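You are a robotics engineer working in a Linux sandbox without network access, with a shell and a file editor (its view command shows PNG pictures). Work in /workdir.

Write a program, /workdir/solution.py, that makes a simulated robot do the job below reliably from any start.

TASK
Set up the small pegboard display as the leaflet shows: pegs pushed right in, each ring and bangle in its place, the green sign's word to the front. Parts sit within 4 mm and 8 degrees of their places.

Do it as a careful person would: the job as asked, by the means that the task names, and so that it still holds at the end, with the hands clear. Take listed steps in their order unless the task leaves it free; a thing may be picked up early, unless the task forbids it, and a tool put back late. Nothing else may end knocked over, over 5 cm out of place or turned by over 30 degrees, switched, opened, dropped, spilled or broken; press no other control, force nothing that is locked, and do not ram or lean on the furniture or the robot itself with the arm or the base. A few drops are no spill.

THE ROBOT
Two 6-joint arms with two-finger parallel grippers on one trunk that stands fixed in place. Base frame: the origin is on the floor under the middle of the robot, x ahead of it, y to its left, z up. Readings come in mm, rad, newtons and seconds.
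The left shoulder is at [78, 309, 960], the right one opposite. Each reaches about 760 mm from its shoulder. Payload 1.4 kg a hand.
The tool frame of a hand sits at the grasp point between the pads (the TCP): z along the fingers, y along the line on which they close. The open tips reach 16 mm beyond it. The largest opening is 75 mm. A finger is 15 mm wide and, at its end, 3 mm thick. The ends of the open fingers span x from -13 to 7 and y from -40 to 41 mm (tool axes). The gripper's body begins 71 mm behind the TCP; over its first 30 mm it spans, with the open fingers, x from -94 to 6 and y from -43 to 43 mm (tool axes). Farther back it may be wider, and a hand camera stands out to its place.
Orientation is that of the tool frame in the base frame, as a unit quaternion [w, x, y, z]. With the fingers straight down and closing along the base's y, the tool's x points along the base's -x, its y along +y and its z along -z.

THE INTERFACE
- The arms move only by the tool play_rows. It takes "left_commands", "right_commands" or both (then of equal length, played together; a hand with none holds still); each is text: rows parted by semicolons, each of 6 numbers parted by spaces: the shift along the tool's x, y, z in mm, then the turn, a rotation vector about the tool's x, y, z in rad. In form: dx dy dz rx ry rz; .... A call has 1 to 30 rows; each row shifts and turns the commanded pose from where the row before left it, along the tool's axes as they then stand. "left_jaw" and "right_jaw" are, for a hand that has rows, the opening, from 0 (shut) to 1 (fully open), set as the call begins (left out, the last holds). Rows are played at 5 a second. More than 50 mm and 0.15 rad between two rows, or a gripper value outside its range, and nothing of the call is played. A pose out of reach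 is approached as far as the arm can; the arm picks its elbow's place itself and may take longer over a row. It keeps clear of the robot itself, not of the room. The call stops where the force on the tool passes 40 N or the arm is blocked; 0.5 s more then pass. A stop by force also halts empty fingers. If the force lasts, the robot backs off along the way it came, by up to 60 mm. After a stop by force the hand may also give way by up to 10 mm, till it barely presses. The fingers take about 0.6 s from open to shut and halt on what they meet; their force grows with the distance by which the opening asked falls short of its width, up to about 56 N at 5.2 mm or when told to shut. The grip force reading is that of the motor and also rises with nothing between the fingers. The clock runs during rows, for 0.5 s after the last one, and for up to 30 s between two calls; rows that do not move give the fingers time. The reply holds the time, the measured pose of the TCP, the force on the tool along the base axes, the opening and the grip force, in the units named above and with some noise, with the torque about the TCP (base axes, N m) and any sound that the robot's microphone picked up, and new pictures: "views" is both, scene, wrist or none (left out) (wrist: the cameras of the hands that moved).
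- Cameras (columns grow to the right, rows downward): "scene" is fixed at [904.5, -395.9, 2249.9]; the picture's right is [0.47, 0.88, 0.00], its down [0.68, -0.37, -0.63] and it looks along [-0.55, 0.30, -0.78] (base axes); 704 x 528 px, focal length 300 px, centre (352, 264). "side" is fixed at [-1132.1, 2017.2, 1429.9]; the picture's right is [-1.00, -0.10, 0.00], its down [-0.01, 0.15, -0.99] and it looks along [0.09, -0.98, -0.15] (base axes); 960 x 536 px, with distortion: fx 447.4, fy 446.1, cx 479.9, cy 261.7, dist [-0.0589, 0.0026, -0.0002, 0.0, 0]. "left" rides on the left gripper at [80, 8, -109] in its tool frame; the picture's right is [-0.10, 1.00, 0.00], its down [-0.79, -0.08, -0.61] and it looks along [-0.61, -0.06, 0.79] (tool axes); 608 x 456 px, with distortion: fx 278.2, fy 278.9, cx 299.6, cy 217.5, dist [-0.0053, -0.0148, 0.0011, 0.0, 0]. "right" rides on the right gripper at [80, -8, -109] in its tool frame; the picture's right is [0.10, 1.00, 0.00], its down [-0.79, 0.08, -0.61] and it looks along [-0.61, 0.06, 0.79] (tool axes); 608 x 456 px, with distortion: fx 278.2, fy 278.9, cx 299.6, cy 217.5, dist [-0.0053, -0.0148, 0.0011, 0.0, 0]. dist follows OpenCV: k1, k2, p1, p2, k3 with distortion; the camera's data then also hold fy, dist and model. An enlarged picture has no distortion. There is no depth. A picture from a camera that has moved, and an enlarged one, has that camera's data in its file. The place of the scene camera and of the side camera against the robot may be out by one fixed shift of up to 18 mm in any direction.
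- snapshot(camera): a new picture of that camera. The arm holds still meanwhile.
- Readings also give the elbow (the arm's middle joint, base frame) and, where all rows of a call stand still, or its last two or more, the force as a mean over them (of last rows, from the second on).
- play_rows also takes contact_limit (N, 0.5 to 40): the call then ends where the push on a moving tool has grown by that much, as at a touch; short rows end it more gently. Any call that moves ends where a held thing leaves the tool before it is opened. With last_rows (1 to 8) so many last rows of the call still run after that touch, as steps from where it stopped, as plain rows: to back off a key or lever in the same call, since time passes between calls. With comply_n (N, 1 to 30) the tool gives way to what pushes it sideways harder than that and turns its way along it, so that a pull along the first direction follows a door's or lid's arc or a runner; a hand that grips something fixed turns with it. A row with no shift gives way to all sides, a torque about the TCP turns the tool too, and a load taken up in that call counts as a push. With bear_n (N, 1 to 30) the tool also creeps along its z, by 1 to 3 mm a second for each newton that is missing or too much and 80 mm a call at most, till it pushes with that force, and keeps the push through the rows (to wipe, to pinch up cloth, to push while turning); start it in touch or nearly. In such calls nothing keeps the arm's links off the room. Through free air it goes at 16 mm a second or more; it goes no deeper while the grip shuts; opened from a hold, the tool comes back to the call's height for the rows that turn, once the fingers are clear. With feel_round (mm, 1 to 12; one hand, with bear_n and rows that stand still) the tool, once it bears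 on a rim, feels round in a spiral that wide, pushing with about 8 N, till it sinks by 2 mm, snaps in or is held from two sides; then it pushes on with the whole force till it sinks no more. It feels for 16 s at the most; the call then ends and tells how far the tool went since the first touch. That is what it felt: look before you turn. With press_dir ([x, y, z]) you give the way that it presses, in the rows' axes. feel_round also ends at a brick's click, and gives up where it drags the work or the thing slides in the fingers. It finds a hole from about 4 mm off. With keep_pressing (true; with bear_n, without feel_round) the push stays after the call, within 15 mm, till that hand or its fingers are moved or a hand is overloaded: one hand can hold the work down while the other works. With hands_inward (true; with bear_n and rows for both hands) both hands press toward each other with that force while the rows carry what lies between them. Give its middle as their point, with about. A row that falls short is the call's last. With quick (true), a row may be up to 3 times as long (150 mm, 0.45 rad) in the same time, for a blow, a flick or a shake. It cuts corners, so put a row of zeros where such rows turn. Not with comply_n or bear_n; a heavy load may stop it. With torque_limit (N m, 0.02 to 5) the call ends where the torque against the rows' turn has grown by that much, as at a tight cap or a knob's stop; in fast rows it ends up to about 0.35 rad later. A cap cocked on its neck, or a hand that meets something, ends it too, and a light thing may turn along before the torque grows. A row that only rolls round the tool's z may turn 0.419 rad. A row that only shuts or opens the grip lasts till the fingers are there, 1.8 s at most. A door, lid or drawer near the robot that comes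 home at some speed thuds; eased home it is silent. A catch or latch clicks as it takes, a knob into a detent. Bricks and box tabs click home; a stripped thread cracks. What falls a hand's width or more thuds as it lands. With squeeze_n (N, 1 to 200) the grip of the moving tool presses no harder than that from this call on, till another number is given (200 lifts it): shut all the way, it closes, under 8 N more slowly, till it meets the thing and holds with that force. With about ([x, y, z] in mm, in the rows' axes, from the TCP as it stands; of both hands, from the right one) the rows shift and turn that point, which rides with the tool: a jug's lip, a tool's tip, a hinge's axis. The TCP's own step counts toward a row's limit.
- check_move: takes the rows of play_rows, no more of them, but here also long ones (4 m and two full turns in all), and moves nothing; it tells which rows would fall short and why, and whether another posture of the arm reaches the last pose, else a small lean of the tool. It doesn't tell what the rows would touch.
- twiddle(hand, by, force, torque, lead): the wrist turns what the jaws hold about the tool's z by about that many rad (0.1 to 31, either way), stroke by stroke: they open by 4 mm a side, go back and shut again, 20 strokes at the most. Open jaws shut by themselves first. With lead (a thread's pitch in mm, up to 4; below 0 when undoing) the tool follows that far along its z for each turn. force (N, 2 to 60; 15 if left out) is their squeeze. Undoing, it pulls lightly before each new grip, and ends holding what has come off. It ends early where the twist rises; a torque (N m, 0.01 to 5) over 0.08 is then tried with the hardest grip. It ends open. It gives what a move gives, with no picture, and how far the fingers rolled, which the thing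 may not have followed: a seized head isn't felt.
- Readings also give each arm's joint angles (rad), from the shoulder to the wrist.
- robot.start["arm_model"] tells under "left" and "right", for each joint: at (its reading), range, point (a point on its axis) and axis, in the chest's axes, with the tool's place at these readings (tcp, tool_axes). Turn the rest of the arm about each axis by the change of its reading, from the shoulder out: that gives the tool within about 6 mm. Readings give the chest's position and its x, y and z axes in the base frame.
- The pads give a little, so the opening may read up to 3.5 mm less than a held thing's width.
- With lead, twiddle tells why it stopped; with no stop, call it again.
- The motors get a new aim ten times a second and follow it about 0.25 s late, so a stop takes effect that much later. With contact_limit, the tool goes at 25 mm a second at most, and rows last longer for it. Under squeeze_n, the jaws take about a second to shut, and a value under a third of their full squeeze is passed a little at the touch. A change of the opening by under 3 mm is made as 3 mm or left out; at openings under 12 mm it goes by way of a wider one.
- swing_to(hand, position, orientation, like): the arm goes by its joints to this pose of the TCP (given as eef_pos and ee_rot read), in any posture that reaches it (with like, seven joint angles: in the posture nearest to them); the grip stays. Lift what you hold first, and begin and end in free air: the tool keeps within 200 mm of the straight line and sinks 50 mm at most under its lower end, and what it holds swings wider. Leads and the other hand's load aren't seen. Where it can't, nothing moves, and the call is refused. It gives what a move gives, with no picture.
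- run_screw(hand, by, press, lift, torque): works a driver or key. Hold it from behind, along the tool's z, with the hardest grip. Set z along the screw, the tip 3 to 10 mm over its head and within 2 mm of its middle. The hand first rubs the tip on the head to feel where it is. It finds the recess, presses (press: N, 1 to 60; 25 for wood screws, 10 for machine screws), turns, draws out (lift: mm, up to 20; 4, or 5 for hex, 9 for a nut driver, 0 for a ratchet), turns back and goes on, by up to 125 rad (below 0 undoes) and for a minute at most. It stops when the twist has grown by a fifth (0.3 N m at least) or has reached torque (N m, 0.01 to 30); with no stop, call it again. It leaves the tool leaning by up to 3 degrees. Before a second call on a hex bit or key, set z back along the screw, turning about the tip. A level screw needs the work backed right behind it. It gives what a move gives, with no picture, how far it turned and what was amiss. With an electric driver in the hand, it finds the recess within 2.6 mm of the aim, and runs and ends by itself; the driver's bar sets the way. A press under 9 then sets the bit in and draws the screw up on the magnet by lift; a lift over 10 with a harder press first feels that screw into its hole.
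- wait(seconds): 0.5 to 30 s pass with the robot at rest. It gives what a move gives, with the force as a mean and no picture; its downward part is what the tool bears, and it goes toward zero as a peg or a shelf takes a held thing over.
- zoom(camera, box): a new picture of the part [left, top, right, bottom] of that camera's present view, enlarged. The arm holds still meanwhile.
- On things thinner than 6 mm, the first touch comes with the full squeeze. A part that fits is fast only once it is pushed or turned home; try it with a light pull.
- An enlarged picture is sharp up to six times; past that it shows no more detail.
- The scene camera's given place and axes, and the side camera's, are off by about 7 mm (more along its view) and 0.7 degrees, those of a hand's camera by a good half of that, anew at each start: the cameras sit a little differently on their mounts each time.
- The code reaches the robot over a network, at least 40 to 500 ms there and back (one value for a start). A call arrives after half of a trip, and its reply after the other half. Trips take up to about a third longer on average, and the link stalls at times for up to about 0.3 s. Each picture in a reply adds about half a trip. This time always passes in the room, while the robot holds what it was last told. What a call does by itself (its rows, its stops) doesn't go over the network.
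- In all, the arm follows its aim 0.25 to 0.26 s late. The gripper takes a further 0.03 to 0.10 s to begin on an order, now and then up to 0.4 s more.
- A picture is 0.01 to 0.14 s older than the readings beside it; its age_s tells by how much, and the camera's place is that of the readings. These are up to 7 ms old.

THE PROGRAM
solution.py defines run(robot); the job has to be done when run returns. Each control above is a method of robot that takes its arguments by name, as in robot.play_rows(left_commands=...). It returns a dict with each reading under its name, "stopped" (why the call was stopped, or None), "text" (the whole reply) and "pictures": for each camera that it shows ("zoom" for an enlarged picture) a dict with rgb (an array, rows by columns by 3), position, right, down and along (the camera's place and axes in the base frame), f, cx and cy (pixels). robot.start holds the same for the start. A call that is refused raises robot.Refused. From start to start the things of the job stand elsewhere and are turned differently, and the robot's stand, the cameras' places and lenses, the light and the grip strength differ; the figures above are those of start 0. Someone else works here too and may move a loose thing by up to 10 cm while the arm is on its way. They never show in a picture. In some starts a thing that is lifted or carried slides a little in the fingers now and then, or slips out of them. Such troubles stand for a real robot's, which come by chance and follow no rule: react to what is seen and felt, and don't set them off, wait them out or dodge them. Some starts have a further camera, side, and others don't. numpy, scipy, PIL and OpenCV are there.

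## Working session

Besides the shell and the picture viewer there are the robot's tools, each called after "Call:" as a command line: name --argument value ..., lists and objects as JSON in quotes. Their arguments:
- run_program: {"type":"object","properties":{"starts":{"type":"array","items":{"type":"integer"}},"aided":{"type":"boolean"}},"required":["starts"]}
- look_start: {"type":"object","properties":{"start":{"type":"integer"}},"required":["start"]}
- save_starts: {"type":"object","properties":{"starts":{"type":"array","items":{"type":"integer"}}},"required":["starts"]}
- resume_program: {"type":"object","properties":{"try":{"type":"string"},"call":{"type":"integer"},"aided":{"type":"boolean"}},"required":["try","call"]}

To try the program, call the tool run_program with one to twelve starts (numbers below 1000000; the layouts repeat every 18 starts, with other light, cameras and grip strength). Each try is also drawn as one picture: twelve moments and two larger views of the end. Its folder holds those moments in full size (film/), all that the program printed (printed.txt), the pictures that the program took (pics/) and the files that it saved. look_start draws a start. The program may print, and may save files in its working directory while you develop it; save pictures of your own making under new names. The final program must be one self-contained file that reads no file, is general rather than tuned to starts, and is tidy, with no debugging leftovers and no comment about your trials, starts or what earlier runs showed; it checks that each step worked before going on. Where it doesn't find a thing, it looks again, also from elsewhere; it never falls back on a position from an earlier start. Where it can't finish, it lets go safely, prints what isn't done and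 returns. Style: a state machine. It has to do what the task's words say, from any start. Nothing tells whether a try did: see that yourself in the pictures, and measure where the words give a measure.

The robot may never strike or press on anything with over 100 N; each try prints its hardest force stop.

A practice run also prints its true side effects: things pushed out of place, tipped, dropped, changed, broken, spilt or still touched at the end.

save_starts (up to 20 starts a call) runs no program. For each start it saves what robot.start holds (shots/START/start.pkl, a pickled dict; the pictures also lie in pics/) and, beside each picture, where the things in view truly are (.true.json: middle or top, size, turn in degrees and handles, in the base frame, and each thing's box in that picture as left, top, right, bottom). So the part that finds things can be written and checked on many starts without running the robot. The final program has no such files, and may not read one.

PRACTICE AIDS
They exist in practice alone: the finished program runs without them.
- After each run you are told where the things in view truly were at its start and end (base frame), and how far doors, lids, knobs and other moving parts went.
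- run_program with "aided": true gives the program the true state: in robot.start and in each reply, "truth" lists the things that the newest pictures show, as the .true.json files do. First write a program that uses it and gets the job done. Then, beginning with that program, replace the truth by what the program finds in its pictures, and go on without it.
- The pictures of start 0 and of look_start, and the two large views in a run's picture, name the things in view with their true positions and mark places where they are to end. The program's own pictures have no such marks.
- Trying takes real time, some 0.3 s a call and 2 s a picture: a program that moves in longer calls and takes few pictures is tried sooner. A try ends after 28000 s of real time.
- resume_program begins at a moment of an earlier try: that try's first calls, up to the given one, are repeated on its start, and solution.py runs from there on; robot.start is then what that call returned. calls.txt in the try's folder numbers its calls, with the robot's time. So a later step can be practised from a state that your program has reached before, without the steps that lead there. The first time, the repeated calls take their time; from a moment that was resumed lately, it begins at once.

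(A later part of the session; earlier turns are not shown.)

```bash
cd /workdir; sed -n 300,455p dev/job.py
```

```text
        left, right = self.arms
        rounds, views = self.troubles[None], []
        if not rounds:
            left.follow([left.q - [0, 0.3, 0, 0, 0, 0]])
        left.go(parked(left), UNSEEN)
        for arm in (right, left):
            for q in SURVEY[arm.name]:
                # Each further round looks from somewhat other places.
                others = q + np.random.default_rng(rounds).normal(0, 0.12 * (rounds > 0), (40, 6))
                good = (arm.clearance(others, UNSEEN) > 15) & (arm.room(others) > 0.1) & (arm.apart(others) > 50)
                arm.go(others[good.argmax()] if good.any() else q, UNSEEN)
                views.append(picture(arm))
            arm.go(parked(arm), UNSEEN)
        calibrate(views)
        balance(views)
        things = [Thing(kind, T) for kind, T in inventory(views)]
        missing = Counter({kind: COUNTS.get(kind, 1) for kind in KINDS}) - Counter(t.kind for t in things)
        if missing:
            raise Trouble("not seen: " + ", ".join(missing))
        self.bench = Bench(things, views)
        self.steps = leaflet(self.bench)
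        for arm in self.arms:
            arm.postures = easy_postures(arm)
        return State.PREPARE

    def prepare(self):
        """Gets the foot to where the arms reach all of the display, and fetches what the display would shut in."""
        bench, here = self.bench, spot_of(self.bench.foot.pose)
        self.step, self.aside = self.steps[0], None
        for lead in self.arms[::side_of(bench.foot.pose) if self.slides else 1]:
            if self.corners is None:
                self.corners = foot_plan(bench, lead, 0.6 + 0.2 * self.slides)
        if self.corners is None:
            raise Trouble("there is no place for the foot at which the arms reach all of the display")
        while self.corners and np.all(np.abs(spot_gap(here, self.corners[0])) < np.array([5, 7, 2]) * (1 + self.slides / 10)):
            self.corners.pop(0)
        self.course = [here]
        for corner in self.corners:
            self.course += list(sweep(self.course[-1], corner)[1:])
        blocked = in_the_way(bench, rim_gaps([self.course[2:]]), 8)[1] if len(self.course) > 2 else {}
        F, keep_out = standing(self.course[-1]), [Box(S, FOOT.half + 10) for S in standing(self.course[::-2])]
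        for step in sorted(self.steps[1:], key=lambda s: (not blocked.get(s.thing, False), -s.thing.shape.half.max())):
            if blocked.get(step.thing) or (step.picks < 2 and taking(bench, self.arms, F, step.thing) > SHUT_IN):
                if Transfer(bench, self.arms, step.thing, None, ease=0.5).can_take():
                    self.step, self.aside = step, keep_out
                    return State.PICK
        self.prepared = not self.corners
        return State.CHOOSE if self.prepared else State.SLIDE

    def slide(self):
        bench, foot = self.bench, self.bench.foot
        self.slides += 1
        arm, grip, n = stroke(bench, self.arms, self.course)
        corners, self.corners = self.corners, None
        if arm is None or self.slides > 3 * PATIENCE:
            raise Trouble("no hand can slide the foot")
        if self.approach(arm, foot, grip, lambda: Station(foot.pose, [0 * UP]), 0):
            arm.grip(0)
            if holds(arm, grip):
                drag(arm, foot, grip, self.course[:n])
            unload(arm)
            arm.grip(grip.opening)
            self.exits[arm] = [moved(arm.pose, d) for d in ABOVE]
            self.withdraw(arm)
            if not track(bench, foot, [picture(arm)]):
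                raise Lost(foot)
            if np.all(np.abs(spot_gap(spot_of(foot.pose), self.course[n - 1])) < (15, 15, 8)):
                passed = [any(np.allclose(spot_gap(c, spot), 0) for spot in self.course[:n]) for c in corners[:-1]]
                self.corners = corners[sum(passed):]
        return State.PREPARE

    def choose(self):
        if not self.prepared:
            return State.PREPARE
        self.step, self.aside = next((s for s in self.steps if not s.done), None), None
        if self.step is not None and self.step.placed:
            return State.CHECK
        # Once the bangles hang, the parts under them are out of reach.
        if not self.untidy and (self.step is None or self.step.thing is self.bench.all("bangle")[0]):
            if not self.inspected:
                return State.INSPECT
            self.untidy = [step for step in self.steps if step.done and step.wants_push(self.step is None)]
        if self.untidy:
            return State.TIDY
        if self.step is None:
            return State.FINISH
        thing, *riders = self.bench.riders(self.step.thing)
        if riders and thing is self.bench.board:
            return State.FINISH
        if riders:
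            self.step, self.aside = self.step_of(riders[-1]), []
        return State.CARRY if self.step.thing.holder else State.PICK

    def pick(self):
        bench, thing, plan = self.bench, self.step.thing, self.transfer(min(self.troubles[self.step] / 2, 1))
        self.step.picks += 1
        thing.visited.append(thing.pose[:3, 3])
        best = plan.pick() if self.aside is None else (np.inf, None, None, None)
        if np.isinf(best[0]) or thing.missed:
            best = min(best, plan.by_rest(self.aside).pick(), key=lambda choice: choice[0])
        arm, grip, like = best[1:]
        if arm is None:
            raise Lost(thing, "no hand can take the %s")
        if not self.approach(arm, thing, grip, lambda: source(bench, thing)[0], like):
            return State.PICK
        station = source(bench, thing)[0]
        arm.grip(0, grip.squeeze)
        if not holds(arm, grip):
            arm.grip(grip.opening)
            raise Lost(thing)
        attach(bench, thing, station.poses[like], arm, grip)
        thing.missed.pop()
        self.step.placed = self.step.done = False
        self.exits[arm] = [moved(arm.pose, d) for d in station.way]
        self.withdraw(arm)
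        return State.CARRY

    def carry(self):
        """Measures how the thing sits in the hand and decides how it gets on from there."""
        thing, plan = self.step.thing, self.transfer(min(0.7 + self.troubles[self.step] / 4, 1.2))
        arm = thing.holder
        self.inspect_hand(thing)
        due = self.aside is None and self.prepared
        # After two failures with this grip, the thing is set down and taken anew if that can be done.
        state = due and (thing.failures < 2 or thing is self.bench.board) and self.way_on(plan)
        if not state and thing is self.bench.board:
            self.prepared, self.corners, self.troubles[self.step] = False, None, self.troubles[self.step] + 1
            self.stand_by(arm)
            return State.PREPARE if self.troubles[self.step] < PATIENCE else State.FINISH
        state = state or self.way_on(plan.by_rest(self.aside)) or (due and self.way_on(plan))
        if not state:
            raise Trouble("the %s cannot be set down" % thing.kind)
        return state

    def way_on(self, plan):
        """The state that takes the held thing on to the goal of a transfer, if there is one."""
        thing = plan.thing
        costs = plan.placing(thing.holder, [thing.held_by()])[0]
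        if np.isfinite(costs.min()):
            like = int(costs.argmin())
            self.goal, self.like = (self.step, like) if plan.final else (Goal(thing, None, plan.goal.poses[like]), 0)
            return State.PLACE
        cost, *self.meeting = plan.handing(thing.holder, thing.held_by())
        return State.HAND_OVER if np.isfinite(cost) else None

    def hand_over(self):
        bench, thing, (posture, grip, like) = self.bench, self.step.thing, self.meeting
        giver, taker = thing.holder, thing.holder.other
        self.travel(giver, posture)
        self.inspect_hand(thing)
        tool = thing.pose @ like @ grip.pose
        taker.grip(grip.opening, rows=2)
        self.travel(taker, tool @ shift(z=-55))
        self.exits[taker] = [tool @ shift(z=-55)]
        if thing is not bench.board and not track(bench, thing, [picture(taker, around(thing, 10))]):
            raise Lost(thing)
```

```bash
cd /workdir; sed -n 1,330p dev/plan.py
```

```text
from find import *
from collections import Counter
#BEGIN


# ---------------------------------------------------------------- the things on the bench

SEAT = shift(8.25, 0, 106.5)
PEG_HOLES = [(3, 0), (3, 2), (2, 4), (0, 0), (0, 2), (0, 4)]
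BANGLE_HOLES = {"orange": (0, 0), "teal": (0, 2), "pink": (0, 4), "purple": (2, 4)}
LYING = turn("y", 90)
SHELF_PLACE = shift(-35.5, 45, -44)
RECESSES = [shift(0, y, 28.5) for y in (36, -36)]
RING_PLACE = shift(z=10.0)
SIGN_PLACE = shift(z=125.8)


def peg_place(hole):
    return pose(p=HOLES[hole]) @ shift(x=-30.5) @ LYING


def bangle_place(colour):
    return pose(p=HOLES[BANGLE_HOLES[colour]]) @ shift(-35.5, 0, -25) @ LYING


class Thing:
    """A part of the kit. It rides on its carrier, which is an arm or another thing, or lies on the bench."""

    def __init__(self, kind, T):
        self.kind, self.carrier, self.local = kind, None, T
        self.shape, self.colour = KINDS[kind][:2]
        self.family = "bangle" if self.shape is BANGLE else kind
        self.grip, self.seen, self.failures = None, 0, 0
        # The grips that it has been held by, the places that it has lain at, and the tool poses that have missed it.
        self.tried, self.visited, self.missed = Counter(), [], []

    @property
    def pose(self):
        return self.local if self.carrier is None else self.carrier.pose @ self.local

    @property
    def holder(self):
        return self.carrier if isinstance(self.carrier, Arm) else None

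    @property
    def toppled(self):
        return self.kind != "peg" and self.carrier is None and self.pose[2, 2] < 0.7

    @property
    def righting(self):
        """Whether the thing has fallen over, or is held as it was taken up after that."""
        return self.toppled or (self.holder is not None and self.grip in RIGHTING.get(self.family, ()))

    def put(self, T, carrier=None):
        self.carrier, self.local = carrier, T if carrier is None else inv(carrier.pose) @ T

    def held_by(self):
        """The grip as it has been measured."""
        return Grip(inv(self.local), self.grip.opening, self.grip.width, places=self.grip.places)

    def solids(self, T=None):
        T = self.pose if T is None else T
        slices = {"peg": [(0, 7.2, 39), (-35, 9, 4)], "cone": [(-14, 14, 10), (5, 11.6, 9), (19, 6.5, 5)]}
        if self.kind in slices:
            return [Can(T @ shift(z=z), (r, r, h)) for z, r, h in slices[self.kind]]
        return [(Can if isinstance(self.shape, Turned) else Box)(T, self.shape.half)]

    def screens(self):
        """Solids that follow the thing's outline closely."""
        if self.kind == "cone":
            return [Can(self.pose @ shift(z=z), (r, r, 8)) for z, r in ((-16, 13.5), (0, 8.7), (16, 5.5))]
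        if self.kind == "peg":
            return self.solids()
        if isinstance(self.shape, Turned):
            return [Can(self.pose, self.shape.half).bored(self.shape.bore)]
        return [Box(self.pose, self.shape.half - 1)]

    def balls(self, T=None):
        T = self.pose if T is None else T
        return Box(T, self.shape.half).balls(max(self.shape.half.min(), self.shape.half.max() / 7, 9.0))

    def likes(self, step=15):
        """Turns that leave the thing as it is."""
        if isinstance(self.shape, Turned):
            return np.array([turn("z", a) for a in range(0, 360, step)])
        return np.array([FLAT, turn("z", 180)] if self.kind in ("board", "shelf") else [FLAT])


class Clutter:
    """Unknown things beside the mat: a flat-topped mound, steep-sided or sloping, over a mask of the bench."""
    ORIGIN = np.array([100.0, -700.0])
    GRID = ground(100, 1100, -700, 700, 4.0, TABLE)

    def __init__(self, mask, height, slope):
        inside, outside = (cv2.distanceTransform(np.uint8(m), cv2.DIST_L2, 5) * 4 for m in (mask, ~mask))
        self.away, self.top, self.slope = np.minimum(outside, 1e3) - inside, TABLE + height, np.radians(slope)
        self.low, self.high = np.array([0, -2e3, 0]), np.array([2e3, 2e3, self.top])

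    def distance(self, points):
        cell = np.clip(((points[..., :2] - self.ORIGIN) / 4).round().astype(int), 0, np.array(self.away.shape) - 1)
        side = self.away[cell[..., 0], cell[..., 1]] * np.sin(self.slope) + (points[..., 2] - TABLE) * np.cos(self.slope)
        return np.maximum(side, points[..., 2] - self.top)


class Bench:
    """What is known of the work place. The things are listed in the order in which they are mounted."""

    def __init__(self, things, views):
        self.things = things
        self.foot, self.board, self.shelf, self.sign = (self.all(k)[0] for k in ("foot", "board", "shelf", "sign"))
        self.put_in_order()
        self.racked = B = self.board.pose
        self.rack = Box(moved(turn("z", yaw_of(B)), [*apply(B, [0, 0, -100])[:2], TABLE + 20]), (44, 63, 21))
        self.cradle = self.cradle_under([peg.pose for peg in self.all("peg")])
        mat = votes(matted, Clutter.GRID, views, self.screens()) > 0.3
        for solid in self.solids(clutter=False):
            mat |= solid.distance(Clutter.GRID + 8 * UP) < (22 if solid.half.max() > 60 else 12)
        rest = cv2.morphologyEx(np.uint8(~mat), cv2.MORPH_OPEN, np.ones((4, 4), np.uint8))
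        patches = cv2.connectedComponents(cv2.erode(1 - rest, np.ones((3, 3), np.uint8)), connectivity=4)[1]
        bench = patches == patches[tuple(np.int32((self.foot.pose[:2, 3] - Clutter.ORIGIN) / 4))]
        rest = cv2.dilate(np.uint8(bench), np.ones((3, 3), np.uint8)) == 0
        behind = Clutter.GRID[..., 0] > self.foot.pose[0, 3] + 70
        self.clutter = [Clutter(rest, 28, 90), Clutter(rest & behind, 230, 65)]

    def put_in_order(self):
        """The pegs nearest the display go first, before the upper ones hang over them."""
        pegs = sorted(self.all("peg"), key=lambda peg: -peg.pose[:2, 3] @ (1, 0.35))
        cones, rings = (sorted(self.all(kind), key=lambda thing: -thing.pose[1, 3]) for kind in ("cone", "ring"))
        self.things = [self.foot, self.board, *pegs, self.shelf, *cones, *rings, *self.all("bangle"), self.sign]

    @staticmethod
    def cradle_under(pegs):
        axis = unit(np.median([T[:3, 2] for T in pegs], 0) * [1, 1, 0])
        frame = turn("z", np.degrees(np.arctan2(axis[1], axis[0])))
        places = apply(inv(frame), [T[:3, 3] for T in pegs])
        middle = [np.median(places[:, 0]) - 4, (places[:, 1].min() + places[:, 1].max()) / 2, TABLE + 8]
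        return Box(frame @ pose(p=middle), (22, max(np.ptp(places[:, 1]) / 2 + 24, 115), 8))

    def all(self, family):
        return [t for t in self.things if t.family == family]

    def riders(self, thing):
        """The thing with all that rides on it."""
        return [thing] + [r for t in self.things if t.carrier is thing for r in self.riders(t)]

    def solids(self, *without, clutter=True):
        """All obstacles but for some things, their riders and what the hands hold."""
        skip = [r for t in list(without) + [t for t in self.things if t.holder] for r in self.riders(t)]
        found = [s for t in self.things if t not in skip for s in t.solids()]
        return found + [self.rack, self.cradle] + (self.clutter if clutter else [])

    def screens(self, *without, size=60):
        """The robot's platform and the things from some size on, which may hide something from a camera."""
        return TRUNK[:1] + [s for t in self.things if t not in without and t.shape.half.max() > size for s in t.screens()]


# ---------------------------------------------------------------- ways to hold the things

FINGER = np.array([(6, -71), (6, 16), (-7, 16), (-21, -10), (-40, -34), (-63, -52)], float)


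def section(pitch, depth):
    """Of a leaning finger: the height over the TCP and the extent of its cut at a depth above its lowest point."""
    x, _, z = apply(hand(0, pitch), np.insert(FINGER, 1, 0, axis=1)).T
    low = int(np.argmin(z))
    back = np.interp(z[low] + depth, z[low::-1], x[low::-1])
    front = np.interp(z[low] + depth, z[low:], x[low:])
    return z[low] + depth, max(back, x[low] - 16), front


class Grip:
    """A pose of the tool in a thing's frame, the opening to come with, the width to expect, and a cost."""

    def __init__(self, T, opening, width, cost=0.0, picks=True, places=True, squeeze=200):
        self.pose, self.opening, self.width, self.cost = T, opening, width, cost
        self.picks, self.places, self.squeeze = picks, places, squeeze


def pinch(point, heading, pitch, depth):
    """The tool pose whose pads are centred on a point and reach by the depth below it."""
    height, back, front = section(pitch, depth)
    return pose(p=point) @ turn("z", heading) @ shift(-(back + front) / 2, 0, -height) @ hand(0, pitch)


def shoving(heading, pitch, roll):
    """The tool pose, in a cone's frame, with the tips of the shut fingers in front of its base and just over the shelf."""
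    tips = apply(hand(0, pitch, roll), [(x, y, 16) for x in (-7, 6) for y in (-3, 3)])
    return turn("z", heading) @ shift(-19 - tips[:, 0].max(), -tips[:, 1].mean(), -17.8 - tips[:, 2].min()) @ hand(0, pitch, roll)


def slot_depth(pitch):
    """How deep a leaning finger goes into the foot's slot before it comes near the walls."""
    return max(d for d in np.arange(3, 10, 0.25) if np.ptp(section(pitch, d)[1:]) < 15.2)


GRIPS = {
    "foot": [Grip(pinch((8.25, y, 17), h, p, slot_depth(p)), 34, 19.3, 0.6 + abs(p - 30) / 60)
             for y in (-140.3, 140.3) for h in (0, 180) for p in (0, 15, 30, 45, 52)]
    + [Grip(pinch((x, y, 11), h, p, 9), width + 12, width, abs(y) / 200 + abs(p - 30) / 60)
       for x, width in ((-31.8, 61.4), (40.1, 44.8)) for y in (0, -50, 50, -95, 95) for h in (-90, 90) for p in (15, 30, 45)],
    "board": [Grip(shift(0, y * side, 103.5) @ hand(-90 * side, p), 50, 18, (y / 35) ** 2 + abs(p - 45) / 40, side > 0)
              for side in (1, -1)
              for y, p in [(y, p) for y in (0, 12, 24, 36) for p in (30, 40, 48, 55)] + [(24, 62), (36, 62), (46, 69)]],
    "sign": [Grip(pinch((0, y * np.sign(h), 10), h, p, 12), 48, 31.5, abs(y) / 60 + abs(p - 35) / 50)
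             for y in (0, -22, -44) for h in (-90, 90) for p in (0, 20, 35, 45, 52)]
    + [Grip(pinch((0, y, 22 - depth), h, p, depth), 40, 31.5, 4 - depth / 5, places=False)
       for y in (0, -56, 56) for h in (-90, 90) for p in (10, 40) for depth in (2.2, 4.5)],
    "shelf": [Grip(pinch((0, y, 1), -90, p, 6.5), 64, 50, abs(y) / 100 + abs(p - 20) / 60, places=False)
              for y in (0, -45, 45) for p in (-15, 0, 20, 40)]
    + [Grip(pinch((0, y, 4), -90, p, 4), 57, 50, 3.0, places=False) for y in (0, -62, 62) for p in (0, 30)]
    + [Grip(shift(-8, 0, 0) @ hand(h, 90, r) @ shift(z=-8), 34, 17, abs(h) / 50, picks=False)
       for h in (0, -15, 15, -30, 30, -45, 45) for r in (-90, 90)]
    + [Grip(shift(-4, 63, 0) @ hand(h, 90, r) @ shift(z=-10), 34, 17, 1.0, picks=False)
       for h in (-75, -55, -35) for r in (-90, 90)],
    "peg": [Grip(inv(LYING) @ pinch((31.5, 0, 0), h, p, 7), 22, 9.8, abs(p) / 25 + h / 60, places=False)
            for h, p in [(0, p) for p in (-20, -10, 0, 10, 20, 30, 40)] + [(180, 10), (180, 35)]]
    + [Grip(shift(z=-34.5) @ turn("y", a) @ shift(z=-8), 30, 18, abs(a + 22) / 50, picks=False) for a in (-10, -21, -32, -43, -54)],
    "cone": [Grip(pinch((0, 0, -14.5), 0, p, 4.5), 40, 28, abs(abs(p) - 36) / 100) for p in (-41, -39, -36, -30, -20, 15, 30, 44)]
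    + [Grip(pinch((0, 0, z + 3), 0, p, 3), 34, 21 - 0.54 * z, 1.5 + z / 8, places=False, squeeze=20)
       for z, p in ((-6, 44), (-6, 50), (0, 40), (0, 47), (0, 54), (6, 44), (6, 51), (6, 58), (10, 61))],
    "ring": [Grip(pinch((0, 0, 0), 0, p, 3.2), 33, 22.7, (p + 38) / 50) for p in (-38, -36, -33, -30)]
    + [Grip(pinch((0, 0, 0), 0, p, 3.2), 36, 22.7, abs(p - 22) / 40 + max(p - 30, 0) / 10, places=False)
       for p in (-12, 0, 12, 22, 30, 37, 45)],
    "bangle": [Grip(pinch((0, y, 0), 0, p, 5), 22, 6, abs(p - 15) / 50) for y in (-34, 34) for p in (-15, 0, 15, 30, 42)],
}
# The finger tips just in front of a peg's head.
PRESSING = [Grip(shift(z=-14) @ g.pose, g.opening, 0, g.cost) for g in GRIPS["peg"] if g.places]
SHOVING = [Grip(shoving(h, p, r), 0, 0, abs(h) / 30 + abs(p - 50) / 30 + 1.5 * (r == 0))
           for h in (0, -15, 15, -30, 30) for p in (38, 50, 62, 74) for r in (0, -90, 90)]
# For things that have fallen over.
RIGHTING = {
    "sign": [Grip(turn("y", a) @ pinch((0, y, 6), h, p, 10), width + 16, width, abs(p - 20) / 50, places=False)
             for a, width in ((90, 44.6), (180, 31.5), (270, 44.6)) for y in (-50, 50) for h in (-90, 90) for p in (0, 20, 40)],
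    "shelf": [Grip(turn("y", 180) @ g.pose, g.opening, g.width, g.cost, places=False) if g.picks else g for g in GRIPS["shelf"]],
    "cone": [Grip(shift(z=-16) @ hand(0, p) @ shift(z=-10), 40, 27.5, places=False) for p in (-69, -63, -57, 64, 70, 76)],
    "ring": [Grip(hand(0, p) @ shift(z=-12), 36, 22.7, places=False) for p in (-80, -70, 70, 80, 90)],
}
# Round things that are being righted are let go leaning on their rims, by these angles, and then fall upright.
LEANS = {"cone": (-24, -18, 18, 24), "ring": (-48, -38, 38, 48)}
ABOVE = [(0, 0, 24), (0, 0, 58)]
BACK = [(30, 0, 0), (48, 0, 22)]


class Station:
    """Where a thing lies or is to go: its poses, and the shifts by which it leaves them, the nearest first.

    The empty hand leaves by the hovers: each goes back along the fingers, toward the robot, and up.
    A thing that is put in aslant also passes through a tilt. Fine work needs some bend (rad) of the elbow."""

    def __init__(self, poses, way, hovers=ABOVE, costs=0.0, tilt=None, bend=0.0):
        self.poses, self.way, self.hovers, self.bend = np.reshape(poses, (-1, 4, 4)), np.array(way, float), hovers, bend
        self.costs, self.tilts = costs + np.zeros(len(self.poses)), [] if tilt is None else [tilt]

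    def stops(self, tool):
        """All poses through which a tool passes, its pose at the station first."""
        return np.array([tool, *self.backed(tool)] + [T @ tool for T in [pose(p=d) for d in self.way] + self.tilts])

    def backed(self, tool):
        """Tool poses drawn back from the thing."""
        poses = np.array([tool] * len(self.hovers))
        for T, (back, near, up) in zip(poses, self.hovers):
            T[..., :3, 3] += [-near, 0, up] - back * T[..., :3, 2]
        return poses


def lying(thing, T=None):
    """The station from which a thing is picked up."""
    T = thing.pose if T is None else T
    if thing.kind == "peg":
        place = np.maximum(T[:3, 3], [-np.inf, -np.inf, TABLE + 9.5])
        return Station(moved(turn("z", np.degrees(np.arctan2(T[1, 2], T[0, 2]))) @ LYING, place), [20 * UP, 55 * UP])
    if thing.kind == "board":
        return Station(T @ thing.likes(), [42 * UP, 52 * UP], [(0, 0, 34), (0, 10, 50)])
    return Station(T @ thing.likes(), [20 * UP, 60 * UP])


def resting(thing, T):
    """The station at which a thing is set down at T."""
    station = lying(thing, T)
    if not thing.righting or thing.kind not in LEANS:
        return station
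    rims = [(shift(np.sign(a) * thing.shape.r[0], 0, thing.shape.z[0]), a) for a in LEANS[thing.kind]]
    return Station([station.poses @ rim @ turn("y", a) @ inv(rim) for rim, a in rims], station.way)


def side_of(T):
    """1 if the display at T is turned so that the left arm reaches along its top, -1 if the right arm does."""
    return 1 if yaw_of(T) > -14 else -1


def destination(thing, T, board):
    """The station of a thing's place T in a display whose board has the given pose."""
    front, up = -board[:3, 0], board[:3, 2]
    if thing.kind == "board":
        tilt = T @ shift(z=-82) @ turn("x", -3 * side_of(T)) @ turn("y", -10) @ shift(z=117) @ inv(T)
        return Station(T, [38 * up, 50 * up + 25 * front], [(0, 0, 32), (10, 20, 42)], tilt=tilt)
    if thing.kind == "sign":
        tilt = T @ shift(z=-4) @ turn("y", -13) @ shift(z=22) @ inv(T)
        return Station(T, [20 * up, 28 * up + 20 * front], [(0, 0, 20), (10, 6, 30)], tilt=tilt)
    poses, costs = T @ thing.likes(5 if thing.holder else 15), 0.0
    if thing.kind == "ring":
        # The ring comes from the middle of the shelf, where no peg hides the cone from the camera.
        inward = board[:3, 1] * np.sign((SHELF_PLACE - inv(board) @ T)[1, 3])
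        return Station(poses, [25 * up, 26 * up + 32 * front + 22 * inward], BACK, bend=0.85)
    if thing.family == "bangle":
        # A peg droops in its hole, and so does what hangs on it.
        poses = shift(*T[:3, 3] - UP) @ pose(rot(-0.05 * board[:3, 1])) @ shift(*-T[:3, 3]) @ poses
        poses = np.vstack([poses, poses @ turn("x", 180)])
    if thing.kind == "shelf":
        # A level hand is hard to come by, so the shelf may come down with its front edge a little higher.
        tilts, edge = np.array([0, 3, 6]), pose(board[:3, :3], T[:3, 3] - 25 * front)
        poses, costs = np.vstack([edge @ turn("y", a) @ inv(edge) @ poses for a in tilts]), np.repeat(tilts / 10, 2)
    way = {"peg": [(22, 0), (36, 14)], "shelf": [(0, 14), (14, 45)], "cone": [(0, 9), (32, 11)],
           "bangle": [(0, 9), (52, 10)]}[thing.family]
    return Station(poses, [a * front + b * up for a, b in way], BACK, costs, bend=0.85)


def source(bench, thing):
    """The station from which a thing is taken, and the grips for that."""
    if thing.toppled:
        return lying(thing), RIGHTING[thing.family]
    if thing.carrier is None:
        return lying(thing), [g for g in GRIPS[thing.family] if g.picks]
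    # The pads level a shelf that droops.
    T = pose(bench.board.pose[:3, :3], thing.pose[:3, 3] + UP) if thing.kind == "shelf" else thing.pose
    return destination(thing, T, bench.board.pose), [g for g in GRIPS[thing.family] if g.places]


def stretch(q):
    """Cost of a nearly straight elbow, with which small moves turn out badly."""
```

```bash
cd /workdir; sed -n 331,760p dev/plan.py
```

```text
    return 5 * np.maximum(1.05 - q[..., 2], 0) + 1.2 * np.maximum(1.35 - q[..., 2], 0)


def rate(arm, grips, station, solids, ease=0.0):
    """Cost of each grip (rows) at each pose of a station (columns); infinite where it cannot be used.

    With an ease of 1 no margins are left."""
    tools = station.poses[None] @ np.array([g.pose for g in grips])[:, None]
    costs = np.full(tools.shape[:2], np.inf)
    index = np.argwhere(arm.room(arm.solve(tools)) > 0.03 * (1 - ease))
    if not len(index):
        return costs
    tools = tools[tuple(index.T)]
    stops = station.stops(tools)
    q = arm.solve(stops)
    room = arm.room(q).min(0) + 0.035 * ease
    screens = TRUNK[:1] + [solid for solid in solids if type(solid) is Box and solid.half.max() > 115]
    blind = hidden((stops[1] @ arm.mount)[:, :3, 3], station.poses[index[:, 1], :3, 3] + [-15, 0, 8], screens)
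    good = (room > 0.02) & (np.abs(q - q[0]).max((0, 2)) < 0.75) & (q[0, :, 2] > station.bend - 0.25 * ease ** 2)
    for opening in {g.opening for g in grips}:
        alike = np.flatnonzero(good & (np.array([g.opening for g in grips])[index[:, 0]] == opening))
        for chosen in (alike[k:k + 120] for k in range(0, len(alike), 120)):
            free = arm.clearance(q[:, chosen], solids, opening, np.zeros((0, 4))) + 2.5 * ease
            tight = 2.5 / np.maximum(free[0] + 1.5, 0.1) + 4 / np.maximum(free[1:].min(0) + 1.5, 0.1)
            cost = 0.08 / room[chosen] + tight + 0.15 * np.abs(q[0, chosen, 5]) + stretch(q[0, chosen]) + blind[chosen]
            costs[tuple(index[chosen].T)] = np.where(free.min(0) > 0.5, cost, np.inf)
    return costs + station.costs + np.array([g.cost for g in grips])[:, None]


# ---------------------------------------------------------------- from hand to hand

def ball_gap(a, r, b, s):
    """Least distance between two sets of spheres (..., n, 3)."""
    square = (a ** 2).sum(-1)[..., None] + (b ** 2).sum(-1)[..., None, :] - 2 * a @ np.swapaxes(b, -1, -2)
    return (np.sqrt(np.maximum(square, 0)) - r[:, None] - s).min((-1, -2))


def hands_gap(gap, other_gap, other):
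    """Least distance between two hands with these openings; other is the second one's pose in the first one's frame."""
    a, b = hand_balls(gap), hand_balls(other_gap)
    return ball_gap(a[:, :3], a[:, 3], apply(other, b[:, :3]), b[:, 3])


def easy_postures(arm):
    """Joint angles with much room that have the tool over the middle of the bench."""
    q = np.random.default_rng(0).uniform(LOW + 0.25, HIGH - 0.25, (600000, 6)) * [0.6, 1, 1, 1, 1, 1]
    p = np.vstack([forward(arm.base, part)[:, :3, 3].copy() for part in np.split(q, 60)])
    q = q[np.all((p > [250, -170, 860]) & (p < [480, 170, 1080]), 1)]
    return q[arm.room(q) > 0.2]


def upright_postures(arm, grip, ys):
    """Joint angles that hold the board upright over the bench."""
    poses = [moved(turn("z", yaw), [x, y, z]) for x in range(320, 600, 40) for y in ys for z in (915, 945)
             for yaw in range(0, 360, 10)]
    q = arm.solve(np.array(poses) @ grip.pose)
    return q[arm.room(q) > 0.1]


def meeting(giver, first, second, thing, solids):
    """The best way for the other hand to take a thing by the second grip: cost, the giver's posture, the thing's like."""
    taker, best = giver.other, (np.inf, None, None)
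    mine, theirs = hand_balls(first.opening), hand_balls(second.opening)
    postures = upright_postures(giver, first, range(-160, 161, 40)) if thing.kind == "board" else giver.postures
    tools = forward(giver.base, postures)
    for like in thing.likes()[::2 if thing.kind == "peg" else 1]:
        rel = inv(first.pose) @ like @ second.pose
        moments = [(first.width, second.opening, rel @ shift(z=-d)) for d in (0, 12, 25, 55)]
        moments += [(first.opening, second.width, shift(z=d) @ rel) for d in (0, 12, 25, 55)]
        apart = min(hands_gap(*moment) for moment in moments)
        if apart < 2.5:
            continue
        stops = np.array([tools @ rel, tools @ rel @ shift(z=-55)])
        q = taker.solve(stops)
        room = np.minimum(taker.room(q).min(0), giver.room(giver.solve(tools @ shift(z=-55))))
        cost = 0.15 / np.maximum(room, 1e-3) + 8 / apart + (tools[:, 2, 3] - 860) / 300 + np.abs(tools[:, 0, 3] - 380) / 300
        order = np.argsort(cost)[:150]
        order = order[(room[order] > 0.1) & (cost[order] < best[0])]
        if not len(order):
            continue
        load = thing.balls(inv(first.pose))
        free = np.minimum(giver.clearance(postures[order], solids, first.opening, load),
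                          taker.clearance(q[:, order], solids, second.opening, load[:0]).min(0))
        a, r = arm_balls(giver.base, postures[order], mine)
        b, s = arm_balls(taker.base, q[0, order], theirs)
        free = np.minimum(free, np.minimum(ball_gap(a[:, :10], r[:10], b, s), ball_gap(a, r, b[:, :10], s[:10])) - 15)
        if np.any(free > 22):
            k = order[np.argmax(free > 22)]
            best = (cost[k], postures[k], like)
    return best


# ---------------------------------------------------------------- planning a transfer

class Transfer:
    """Ways to bring a thing to a station: directly, from hand to hand, or by setting it down in between.

    The solids are those of the moment; later are those that will be there when it goes on from a rest."""

    def __init__(self, bench, arms, thing, goal, later=None, ease=0.0, final=True):
        self.bench, self.arms, self.thing, self.goal, self.ease, self.final = bench, arms, thing, goal, ease, final
        self.solids = bench.solids(thing)
        self.later = self.solids if later is None else later
        self.known = {}

    def placing(self, arm, grips):
        return np.where([[g.places or not self.final] for g in grips], rate(arm, grips, self.goal, self.later, self.ease), np.inf)

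    def handing(self, arm, grip):
        """The best handover to a grip that places the thing: cost, the giver's posture, the taker's grip, its like."""
        seconds = [g for g in GRIPS[self.thing.family] if (self.thing.righting if g.picks else self.final)]
        if arm not in self.known:
            self.known[arm] = self.placing(arm.other, seconds).min(1) + self.wear(arm.other, seconds) if seconds else []
        costs, best = self.known[arm], (np.inf, None, None, None)
        for k in np.argsort(costs):
            if costs[k] + 1.5 < best[0]:
                cost, posture, like = meeting(arm, grip, seconds[k], self.thing, self.later)
                if cost + costs[k] < best[0]:
                    best = (cost + costs[k], posture, seconds[k], like)
        return best

    def wear(self, arm, grips):
        """Grips that have been tried on the thing give way to others."""
        return np.array([0.5 * self.thing.tried[arm, grip] for grip in grips])

    def onward(self, arm, grips, spent):
        """Cost of finishing from each grip without setting the thing down; hopeless ones are left out."""
        costs = self.placing(arm, grips).min(1)
        for k in np.argsort(spent):
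            if np.isinf(costs[k]) and spent[k] + 3 < np.min(spent + costs):
                costs[k] = self.handing(arm, grips[k])[0] + 1
        return costs

    def going_on(self, poses, solids):
        """For each of some poses on the bench: the cost of taking the thing up there, and that of also mounting it."""
        stations, grips = [lying(self.thing, T) for T in poses], [g for g in GRIPS[self.thing.family] if g.picks]
        station = Station([s.poses for s in stations], stations[0].way, stations[0].hovers)
        picks = [rate(arm, grips, station, solids).reshape(len(grips), len(poses), -1).min(2) for arm in self.arms]
        whole = [costs + self.onward(arm, grips, costs.min(1))[:, None] for arm, costs in zip(self.arms, picks)]
        return np.min(picks, (0, 1)), np.min(whole, (0, 1))

    def by_rest(self, keep_out=None):
        """The transfer to a free place on the bench; each place has the cost of going on from there.

        A place from which it cannot go on, or at which it cannot stay, may still bring it nearer to a good one.
        Places at which it has been before give way to others."""
        thing, foot = self.thing, self.bench.foot.pose
        spots = free_spots(thing, self.solids + self.later + (keep_out or []), foot)
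        if not spots:
            raise Trouble("there is no free place for the %s" % thing.kind)

        def distances(poses, places):
            return np.linalg.norm(np.array(poses)[:, None, :3, 3] - np.reshape(places, (-1, 3)), axis=2)

        def staleness(poses):
            return 3.0 * np.sum(distances(poses, thing.visited) < 35, 1)

        def detour(poses, costs):
            return 7 + staleness(poses) + np.min(costs + distances(poses, np.array(spots)[:, :3, 3]) / 60, 1)

        picks, costs = self.going_on(spots, self.later)
        costs = np.minimum(costs + staleness(spots), picks + detour(spots, np.minimum(costs + staleness(spots), 25)))
        if keep_out:
            passing = free_spots(thing, self.solids, foot)
            spots, costs = spots + passing, np.r_[costs, self.going_on(passing, self.solids)[0] + detour(passing, costs)]
        stations = [resting(thing, T) for T in spots]
        rests = Station([s.poses for s in stations], stations[0].way, stations[0].hovers, np.repeat(costs, len(stations[0].poses)))
        return Transfer(self.bench, self.arms, thing, rests, ease=self.ease, final=False)

    def can_take(self):
        start, grips = source(self.bench, self.thing)
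        return any(np.isfinite(rate(arm, grips, start, self.solids, self.ease).min()) for arm in self.arms)

    def pick(self):
        """The best first grip: cost, arm, grip and the number of the thing's pose."""
        (start, grips), best = source(self.bench, self.thing), (np.inf, None, None, None)
        tools = start.poses[None] @ np.array([g.pose for g in grips])[:, None]
        misses = sum(np.all(np.abs(tools - T)[..., :3, :] < [0.45, 0.45, 0.45, 20], (-1, -2)) for T in self.thing.missed)
        for arm in self.arms:
            picks = rate(arm, grips, start, self.solids, self.ease) + 4 * misses
            spent = picks.min(1) + self.wear(arm, grips)
            if np.isinf(spent.min()) or any(t.holder is arm for t in self.bench.things):
                continue
            costs = spent + self.onward(arm, grips, spent)
            k = int(np.argmin(costs))
            if costs[k] < best[0]:
                best = (costs[k], arm, grips[k], int(picks[k].argmin()))
        return best


def free_spots(thing, solids, foot):
    """Poses on the free mat, spread over the part of the bench that the arms reach."""
    way, height = (LYING, 9.0) if thing.kind == "peg" else (FLAT, KINDS[thing.kind][2][0][1])
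    yaws = {"sign": (90, 65, 115, 0, 180), "shelf": (90, 45, 135, 0), "peg": (0,)}.get(thing.kind, (0,))
    grid = ground(230, 720, -460, 480, 14.0, TABLE + height).reshape(-1, 3)
    spots = []
    for yaw in yaws:
        balls = thing.balls(turn("z", yaw) @ way)
        free = least_distance(grid[:, None] + balls[:, :3], balls[:, 3], solids)
        ahead = Box(foot @ shift(x=-160), (110, 130, 100)).distance(grid) < 0
        cost = np.where(free > 9, 40 / np.maximum(free, 1) + ahead + np.linalg.norm(grid - thing.pose[:3, 3], axis=1) / 500, np.inf)
        for _ in range(100 // len(yaws)):
            k = int(np.argmin(cost))
            if np.isinf(cost[k]):
                break
            spots.append(moved(turn("z", yaw) @ way, grid[k]))
            cost[np.linalg.norm(grid - grid[k], axis=1) < 41] = np.inf
    return sorted(spots, key=lambda T: T[1, 3])


# ---------------------------------------------------------------- where the foot has to stand

RIM = np.array([(x, y, 0) for x in np.linspace(-62.5, 62.5, 9) for y in np.linspace(-150, 150, 21)
                if abs(x) > 62 or abs(y) > 149])
# The cost of moving a thing aside, and the cost of taking it up from which on it counts as shut in.
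BOTHER, SHUT_IN = {"sign": 2.5, "shelf": 2.0, "peg": 5.0}, 3.5


def spot_of(T):
    return np.array([T[0, 3], T[1, 3], yaw_of(T)])


def standing(spots):
    """Poses of the foot at spots (x, y, yaw in degrees)."""
    x, y, a = np.moveaxis(np.asarray(spots, float), -1, 0)
    c, s, o = np.cos(np.radians(a)), np.sin(np.radians(a)), 0 * a
    return np.stack([c, -s, o, x, s, c, o, y, o, o, o + 1, o + TABLE + 17, o, o, o, o + 1], -1).reshape(a.shape + (4, 4))


def spot_gap(a, b):
    return np.r_[b[:2] - a[:2], (b[2] - a[2] + 180) % 360 - 180]


def sweep(a, b):
    """Spots on the straight way from a to b, both included."""
    way = spot_gap(a, b)
    return a + np.linspace(0, way, int(max(np.linalg.norm(way[:2]) / 8, abs(way[2]) / 3)) + 2)


def drifted(F):
    """Where the foot may get to while the board is worked into its slot."""
    return F @ shift(-11, 8 * side_of(F)) @ turn("z", 1.5 * side_of(F))


def display(bench, F):
    """The things in the leaflet's order, each with its place when the foot stands at F."""
    B = F @ SEAT
    return ([(bench.board, B)] + [(peg, B @ peg_place(hole)) for peg, hole in zip(bench.all("peg"), PEG_HOLES)]
            + [(bench.shelf, B @ SHELF_PLACE)]
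            + [(cone, B @ SHELF_PLACE @ T) for cone, T in zip(bench.all("cone"), RECESSES)]
            + [(ring, B @ SHELF_PLACE @ T @ RING_PLACE) for ring, T in zip(bench.all("ring"), RECESSES)]
            + [(t, B @ bangle_place(t.kind)) for t in bench.all("bangle")] + [(bench.sign, B @ SIGN_PLACE)])


def board_grips(bench, arm):
    """The grips by which an arm has the board, or can lift it from its rack, or else can take it over."""
    if bench.board.holder is arm:
        return [bench.board.held_by()]
    costs = rate(arm, GRIPS["board"], lying(bench.board), []).min(1)
    lifting = [g for g, cost in zip(GRIPS["board"], costs) if g.picks and np.isfinite(cost)]
    return lifting if lifting and not bench.board.holder else [g for g in GRIPS["board"] if not g.picks]


def later(bench, feet, thing, gone=()):
    """The solids that will be there when a thing's turn comes, for some poses that the foot may then have."""
    earlier = bench.things[:bench.things.index(thing)]
    mounted = [(t, T) for F in feet for t, T in [(bench.foot, F)] + display(bench, F) if t in earlier]
    return [s for t, T in mounted for s in t.solids(T)] + bench.solids(thing, *earlier, *gone)


def taking(bench, arms, F, thing, gone=()):
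    """Cost of taking a thing up when its turn comes, if the board is put into the foot at F."""
    solids = later(bench, [F, drifted(F)], thing, gone)
    return min(rate(arm, source(bench, thing)[1], lying(thing), solids).min() for arm in arms)


def awkwardness(bench, arms, F, gone=()):
    """Cost of building the display with the foot at F: for the parts that are hard to mount and those it shuts in."""
    total, loose = 0.0, bench.things[2:]
    hard = [bench.board, bench.shelf, *bench.all("cone"), *bench.all("ring"), bench.all("bangle")[-1], bench.sign]
    for thing in hard[::-1]:
        grips, users, feet = [g for g in GRIPS[thing.family] if g.places], arms, [F, drifted(F)]
        if thing is bench.board:
            users, feet = [arm for arm in arms if arm.sign == side_of(F)], [F]
            grips = board_grips(bench, users[0])
        costs = []
        for S in feet:
            station, solids = destination(thing, dict(display(bench, S))[thing], S @ SEAT), later(bench, [S], thing, loose)
            costs.append(min(rate(arm, grips, station, solids).min() for arm in users))
        total += max(costs) * {"board": 1.0, "sign": 1.0, "cone": 0.3, "ring": 0.3}.get(thing.kind, 0.6)
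        if np.isinf(total):
            return total
    for thing in loose:
        if thing not in gone and Box(F, FOOT.half).distance(thing.pose[:3, 3]) < 130:
            total += BOTHER.get(thing.kind, 1.2) * np.clip((taking(bench, arms, F, thing, gone) - 1.5) / (SHUT_IN - 1.5), 0, 1)
    return total


def reach_costs(bench, lead, spots):
    """For many spots of the foot: how near sign, board, cone and shelf are to the limits of the arms' reach."""
    total, F = np.zeros(len(spots)), standing(spots[0])
    for thing, T, grips, users in (
            (bench.sign, SIGN_PLACE, GRIPS["sign"], [lead]), (bench.board, FLAT, board_grips(bench, lead), [lead]),
            (bench.all("cone")[0], SHELF_PLACE @ RECESSES[lead.sign > 0], GRIPS["cone"][:2], [lead]),
            (bench.shelf, SHELF_PLACE, GRIPS["shelf"], [lead, lead.other])):
        station, left = destination(thing, F @ SEAT @ T, F @ SEAT), np.isfinite(total)
        grips = [g for g in grips if g.places]
        tools = station.poses[None] @ np.array([g.pose for g in grips])[:, None]
        stops = (standing(spots[left]) @ inv(F))[:, None, None, None] @ station.stops(tools)[[0, 1, -2, -1]]
        costs = []
        for arm in users:
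            q = arm.solve(stops)
            room = slack(q - arm.offset).min(1) - 0.04
            cost = 0.12 / np.abs(room) + stretch(q[:, 0]) + station.costs + np.array([[g.cost] for g in grips])
            costs.append(np.where(room > 0, cost, np.inf).min((1, 2), initial=np.inf))
        total[left] += np.min(costs, 0)
    return total


def in_the_way(bench, gaps, margin, gone=()):
    """Cost of clearing each of many ways of the foot, and which ways each thing blocks.

    gaps tells the distances of the ways from a list of solids."""
    fixed = gaps([bench.rack, bench.cradle] + bench.clutter[:1] + bench.board.solids())
    cost = np.where(fixed > margin - 4, 6 / np.maximum(fixed, 1), np.inf)
    blockers = {}
    for thing in bench.things[2:]:
        if thing not in gone:
            gap = gaps(thing.solids())
            blockers[thing] = gap < margin
            cost += np.where(gap < margin, BOTHER.get(thing.kind, 1.2), 0.3 * (gap < 20))
    return cost, blockers


def rim_gaps(ways):
    """Gives the least distances from some solids that the foot has on each of some ways of spots."""
    T = standing(ways)
    points = (RIM @ np.swapaxes(T[..., :3, :3], -1, -2) + T[..., None, :3, 3] - 11 * UP).reshape(len(ways), -1, 3)
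    return lambda solids: least_distance(points, np.zeros(points.shape[1]), solids)


def slide_gaps(start, goals):
    return rim_gaps(start + (goals - start)[:, None] * np.linspace(0.15, 1, 7)[:, None])


def turning_place(bench, here):
    """The best spot for turning the foot round, and the things that are in the way of that."""
    spots = np.array([(x, y, here[2]) for x in np.arange(500, 680, 6.0) for y in here[1] + np.arange(-150, 151, 10.0)])
    middles, slides = standing(spots)[:, None, :3, 3] - 11 * UP, slide_gaps(here, spots)

    def gaps(solids):
        return np.minimum(slides(solids), np.min([s.distance(middles)[:, 0] for s in solids], 0) - np.hypot(62.5, 150))

    cost, blockers = in_the_way(bench, gaps, 12)
    cost += np.linalg.norm(spots[:, :2] - here[:2], axis=1) / 150 + np.abs(spots[:, 0] - 560) / 60
    k = int(np.argmin(cost))
    if np.isinf(cost[k]):
        raise Trouble("there is no room to turn the foot round")
    return spots[k], [t for t in blockers if blockers[t][k]]


def foot_plan(bench, lead, reluctance):
    """The spots through which to slide the foot so that an arm can take the lead in building the display.

    There are none if sliding gains less than the reluctance; where no place will do, the result is None."""
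    arms, start = [lead, lead.other], spot_of(bench.foot.pose)
    corners, gone = [], []
    if abs(start[2]) > 75:
        centre, gone = turning_place(bench, start)
        start = np.r_[centre[:2], 24.0 * lead.sign]
        corners = [centre, start]
    goals = np.array([(x, y, a * lead.sign) for x in np.arange(476, 680, 8.0) for y in start[1] + np.arange(-135, 136, 15.0)
                      for a in np.arange(-4, 45, 4.0) if side_of(turn("z", a * lead.sign)) == lead.sign])
    reach = np.concatenate([reach_costs(bench, lead, part) for part in np.array_split(goals, 20)])
    if np.isinf(reach).all():
        return None
    goals, reach = goals[np.isfinite(reach)], reach[np.isfinite(reach)]
    cost, blockers = in_the_way(bench, slide_gaps(start, goals), 10, gone)
    cost += np.linalg.norm((goals - start) / [150, 150, 60], axis=1)
    best, promise = (np.inf if corners else awkwardness(bench, arms, bench.foot.pose) - reluctance, []), cost + reach
    for _ in range(45):
        if np.isinf(promise.min(initial=np.inf)):
            break
        k = int(np.argmin(promise))
        moved_off = gone + [t for t in blockers if blockers[t][k]]
        total = cost[k] + awkwardness(bench, arms, standing(goals[k]), moved_off)
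        best = min(best, (total, corners + [goals[k]]), key=lambda b: b[0])
        # The next trials go elsewhere, the more so the worse this one is.
        nearness = np.exp(-np.sum(((goals - goals[k]) / [14, 28, 6]) ** 2, 1))
        promise += nearness * (0.3 + (min(total - best[0], 3) if np.isfinite(total) else 3))
        promise[k] = np.inf
    return best[1] if np.isfinite(best[0]) else None


def stroke(bench, arms, way):
    """The arm and grip that slide the foot farthest along a way of spots, and how many of the spots that takes."""
    solids, grips, feet = bench.solids(bench.foot), GRIPS["foot"], standing(way)
    best = (np.inf, None, None, 0)
    for arm in [a for a in arms if not any(t.holder is a for t in bench.things)]:
        starts = rate(arm, grips, Station(feet[0], [0 * UP]), solids)[:, 0]
        for grip, cost in zip(grips, starts):
            if np.isinf(cost):
                continue
            tools = feet @ grip.pose
            q = arm.solve(np.array([tools, shift(z=26) @ tools, shift(z=58) @ tools]))
            room = arm.room(q).min(0)
            good = (room > 0.04) & (arm.clearance(q, solids, grip.opening).min(0) > 4)
            good[1:] &= np.abs(np.diff(q[0], axis=0)).max(1) < 0.25
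            n = int(np.argmin(np.r_[good, False]))
            if n > 1:
                cost += 0.08 / room[:n].min() + (2 + 5 * (1 - n / len(way))) * (n < len(way))
                best = min(best, (cost, arm, grip, n), key=lambda b: b[0])
    return best[1:]
```

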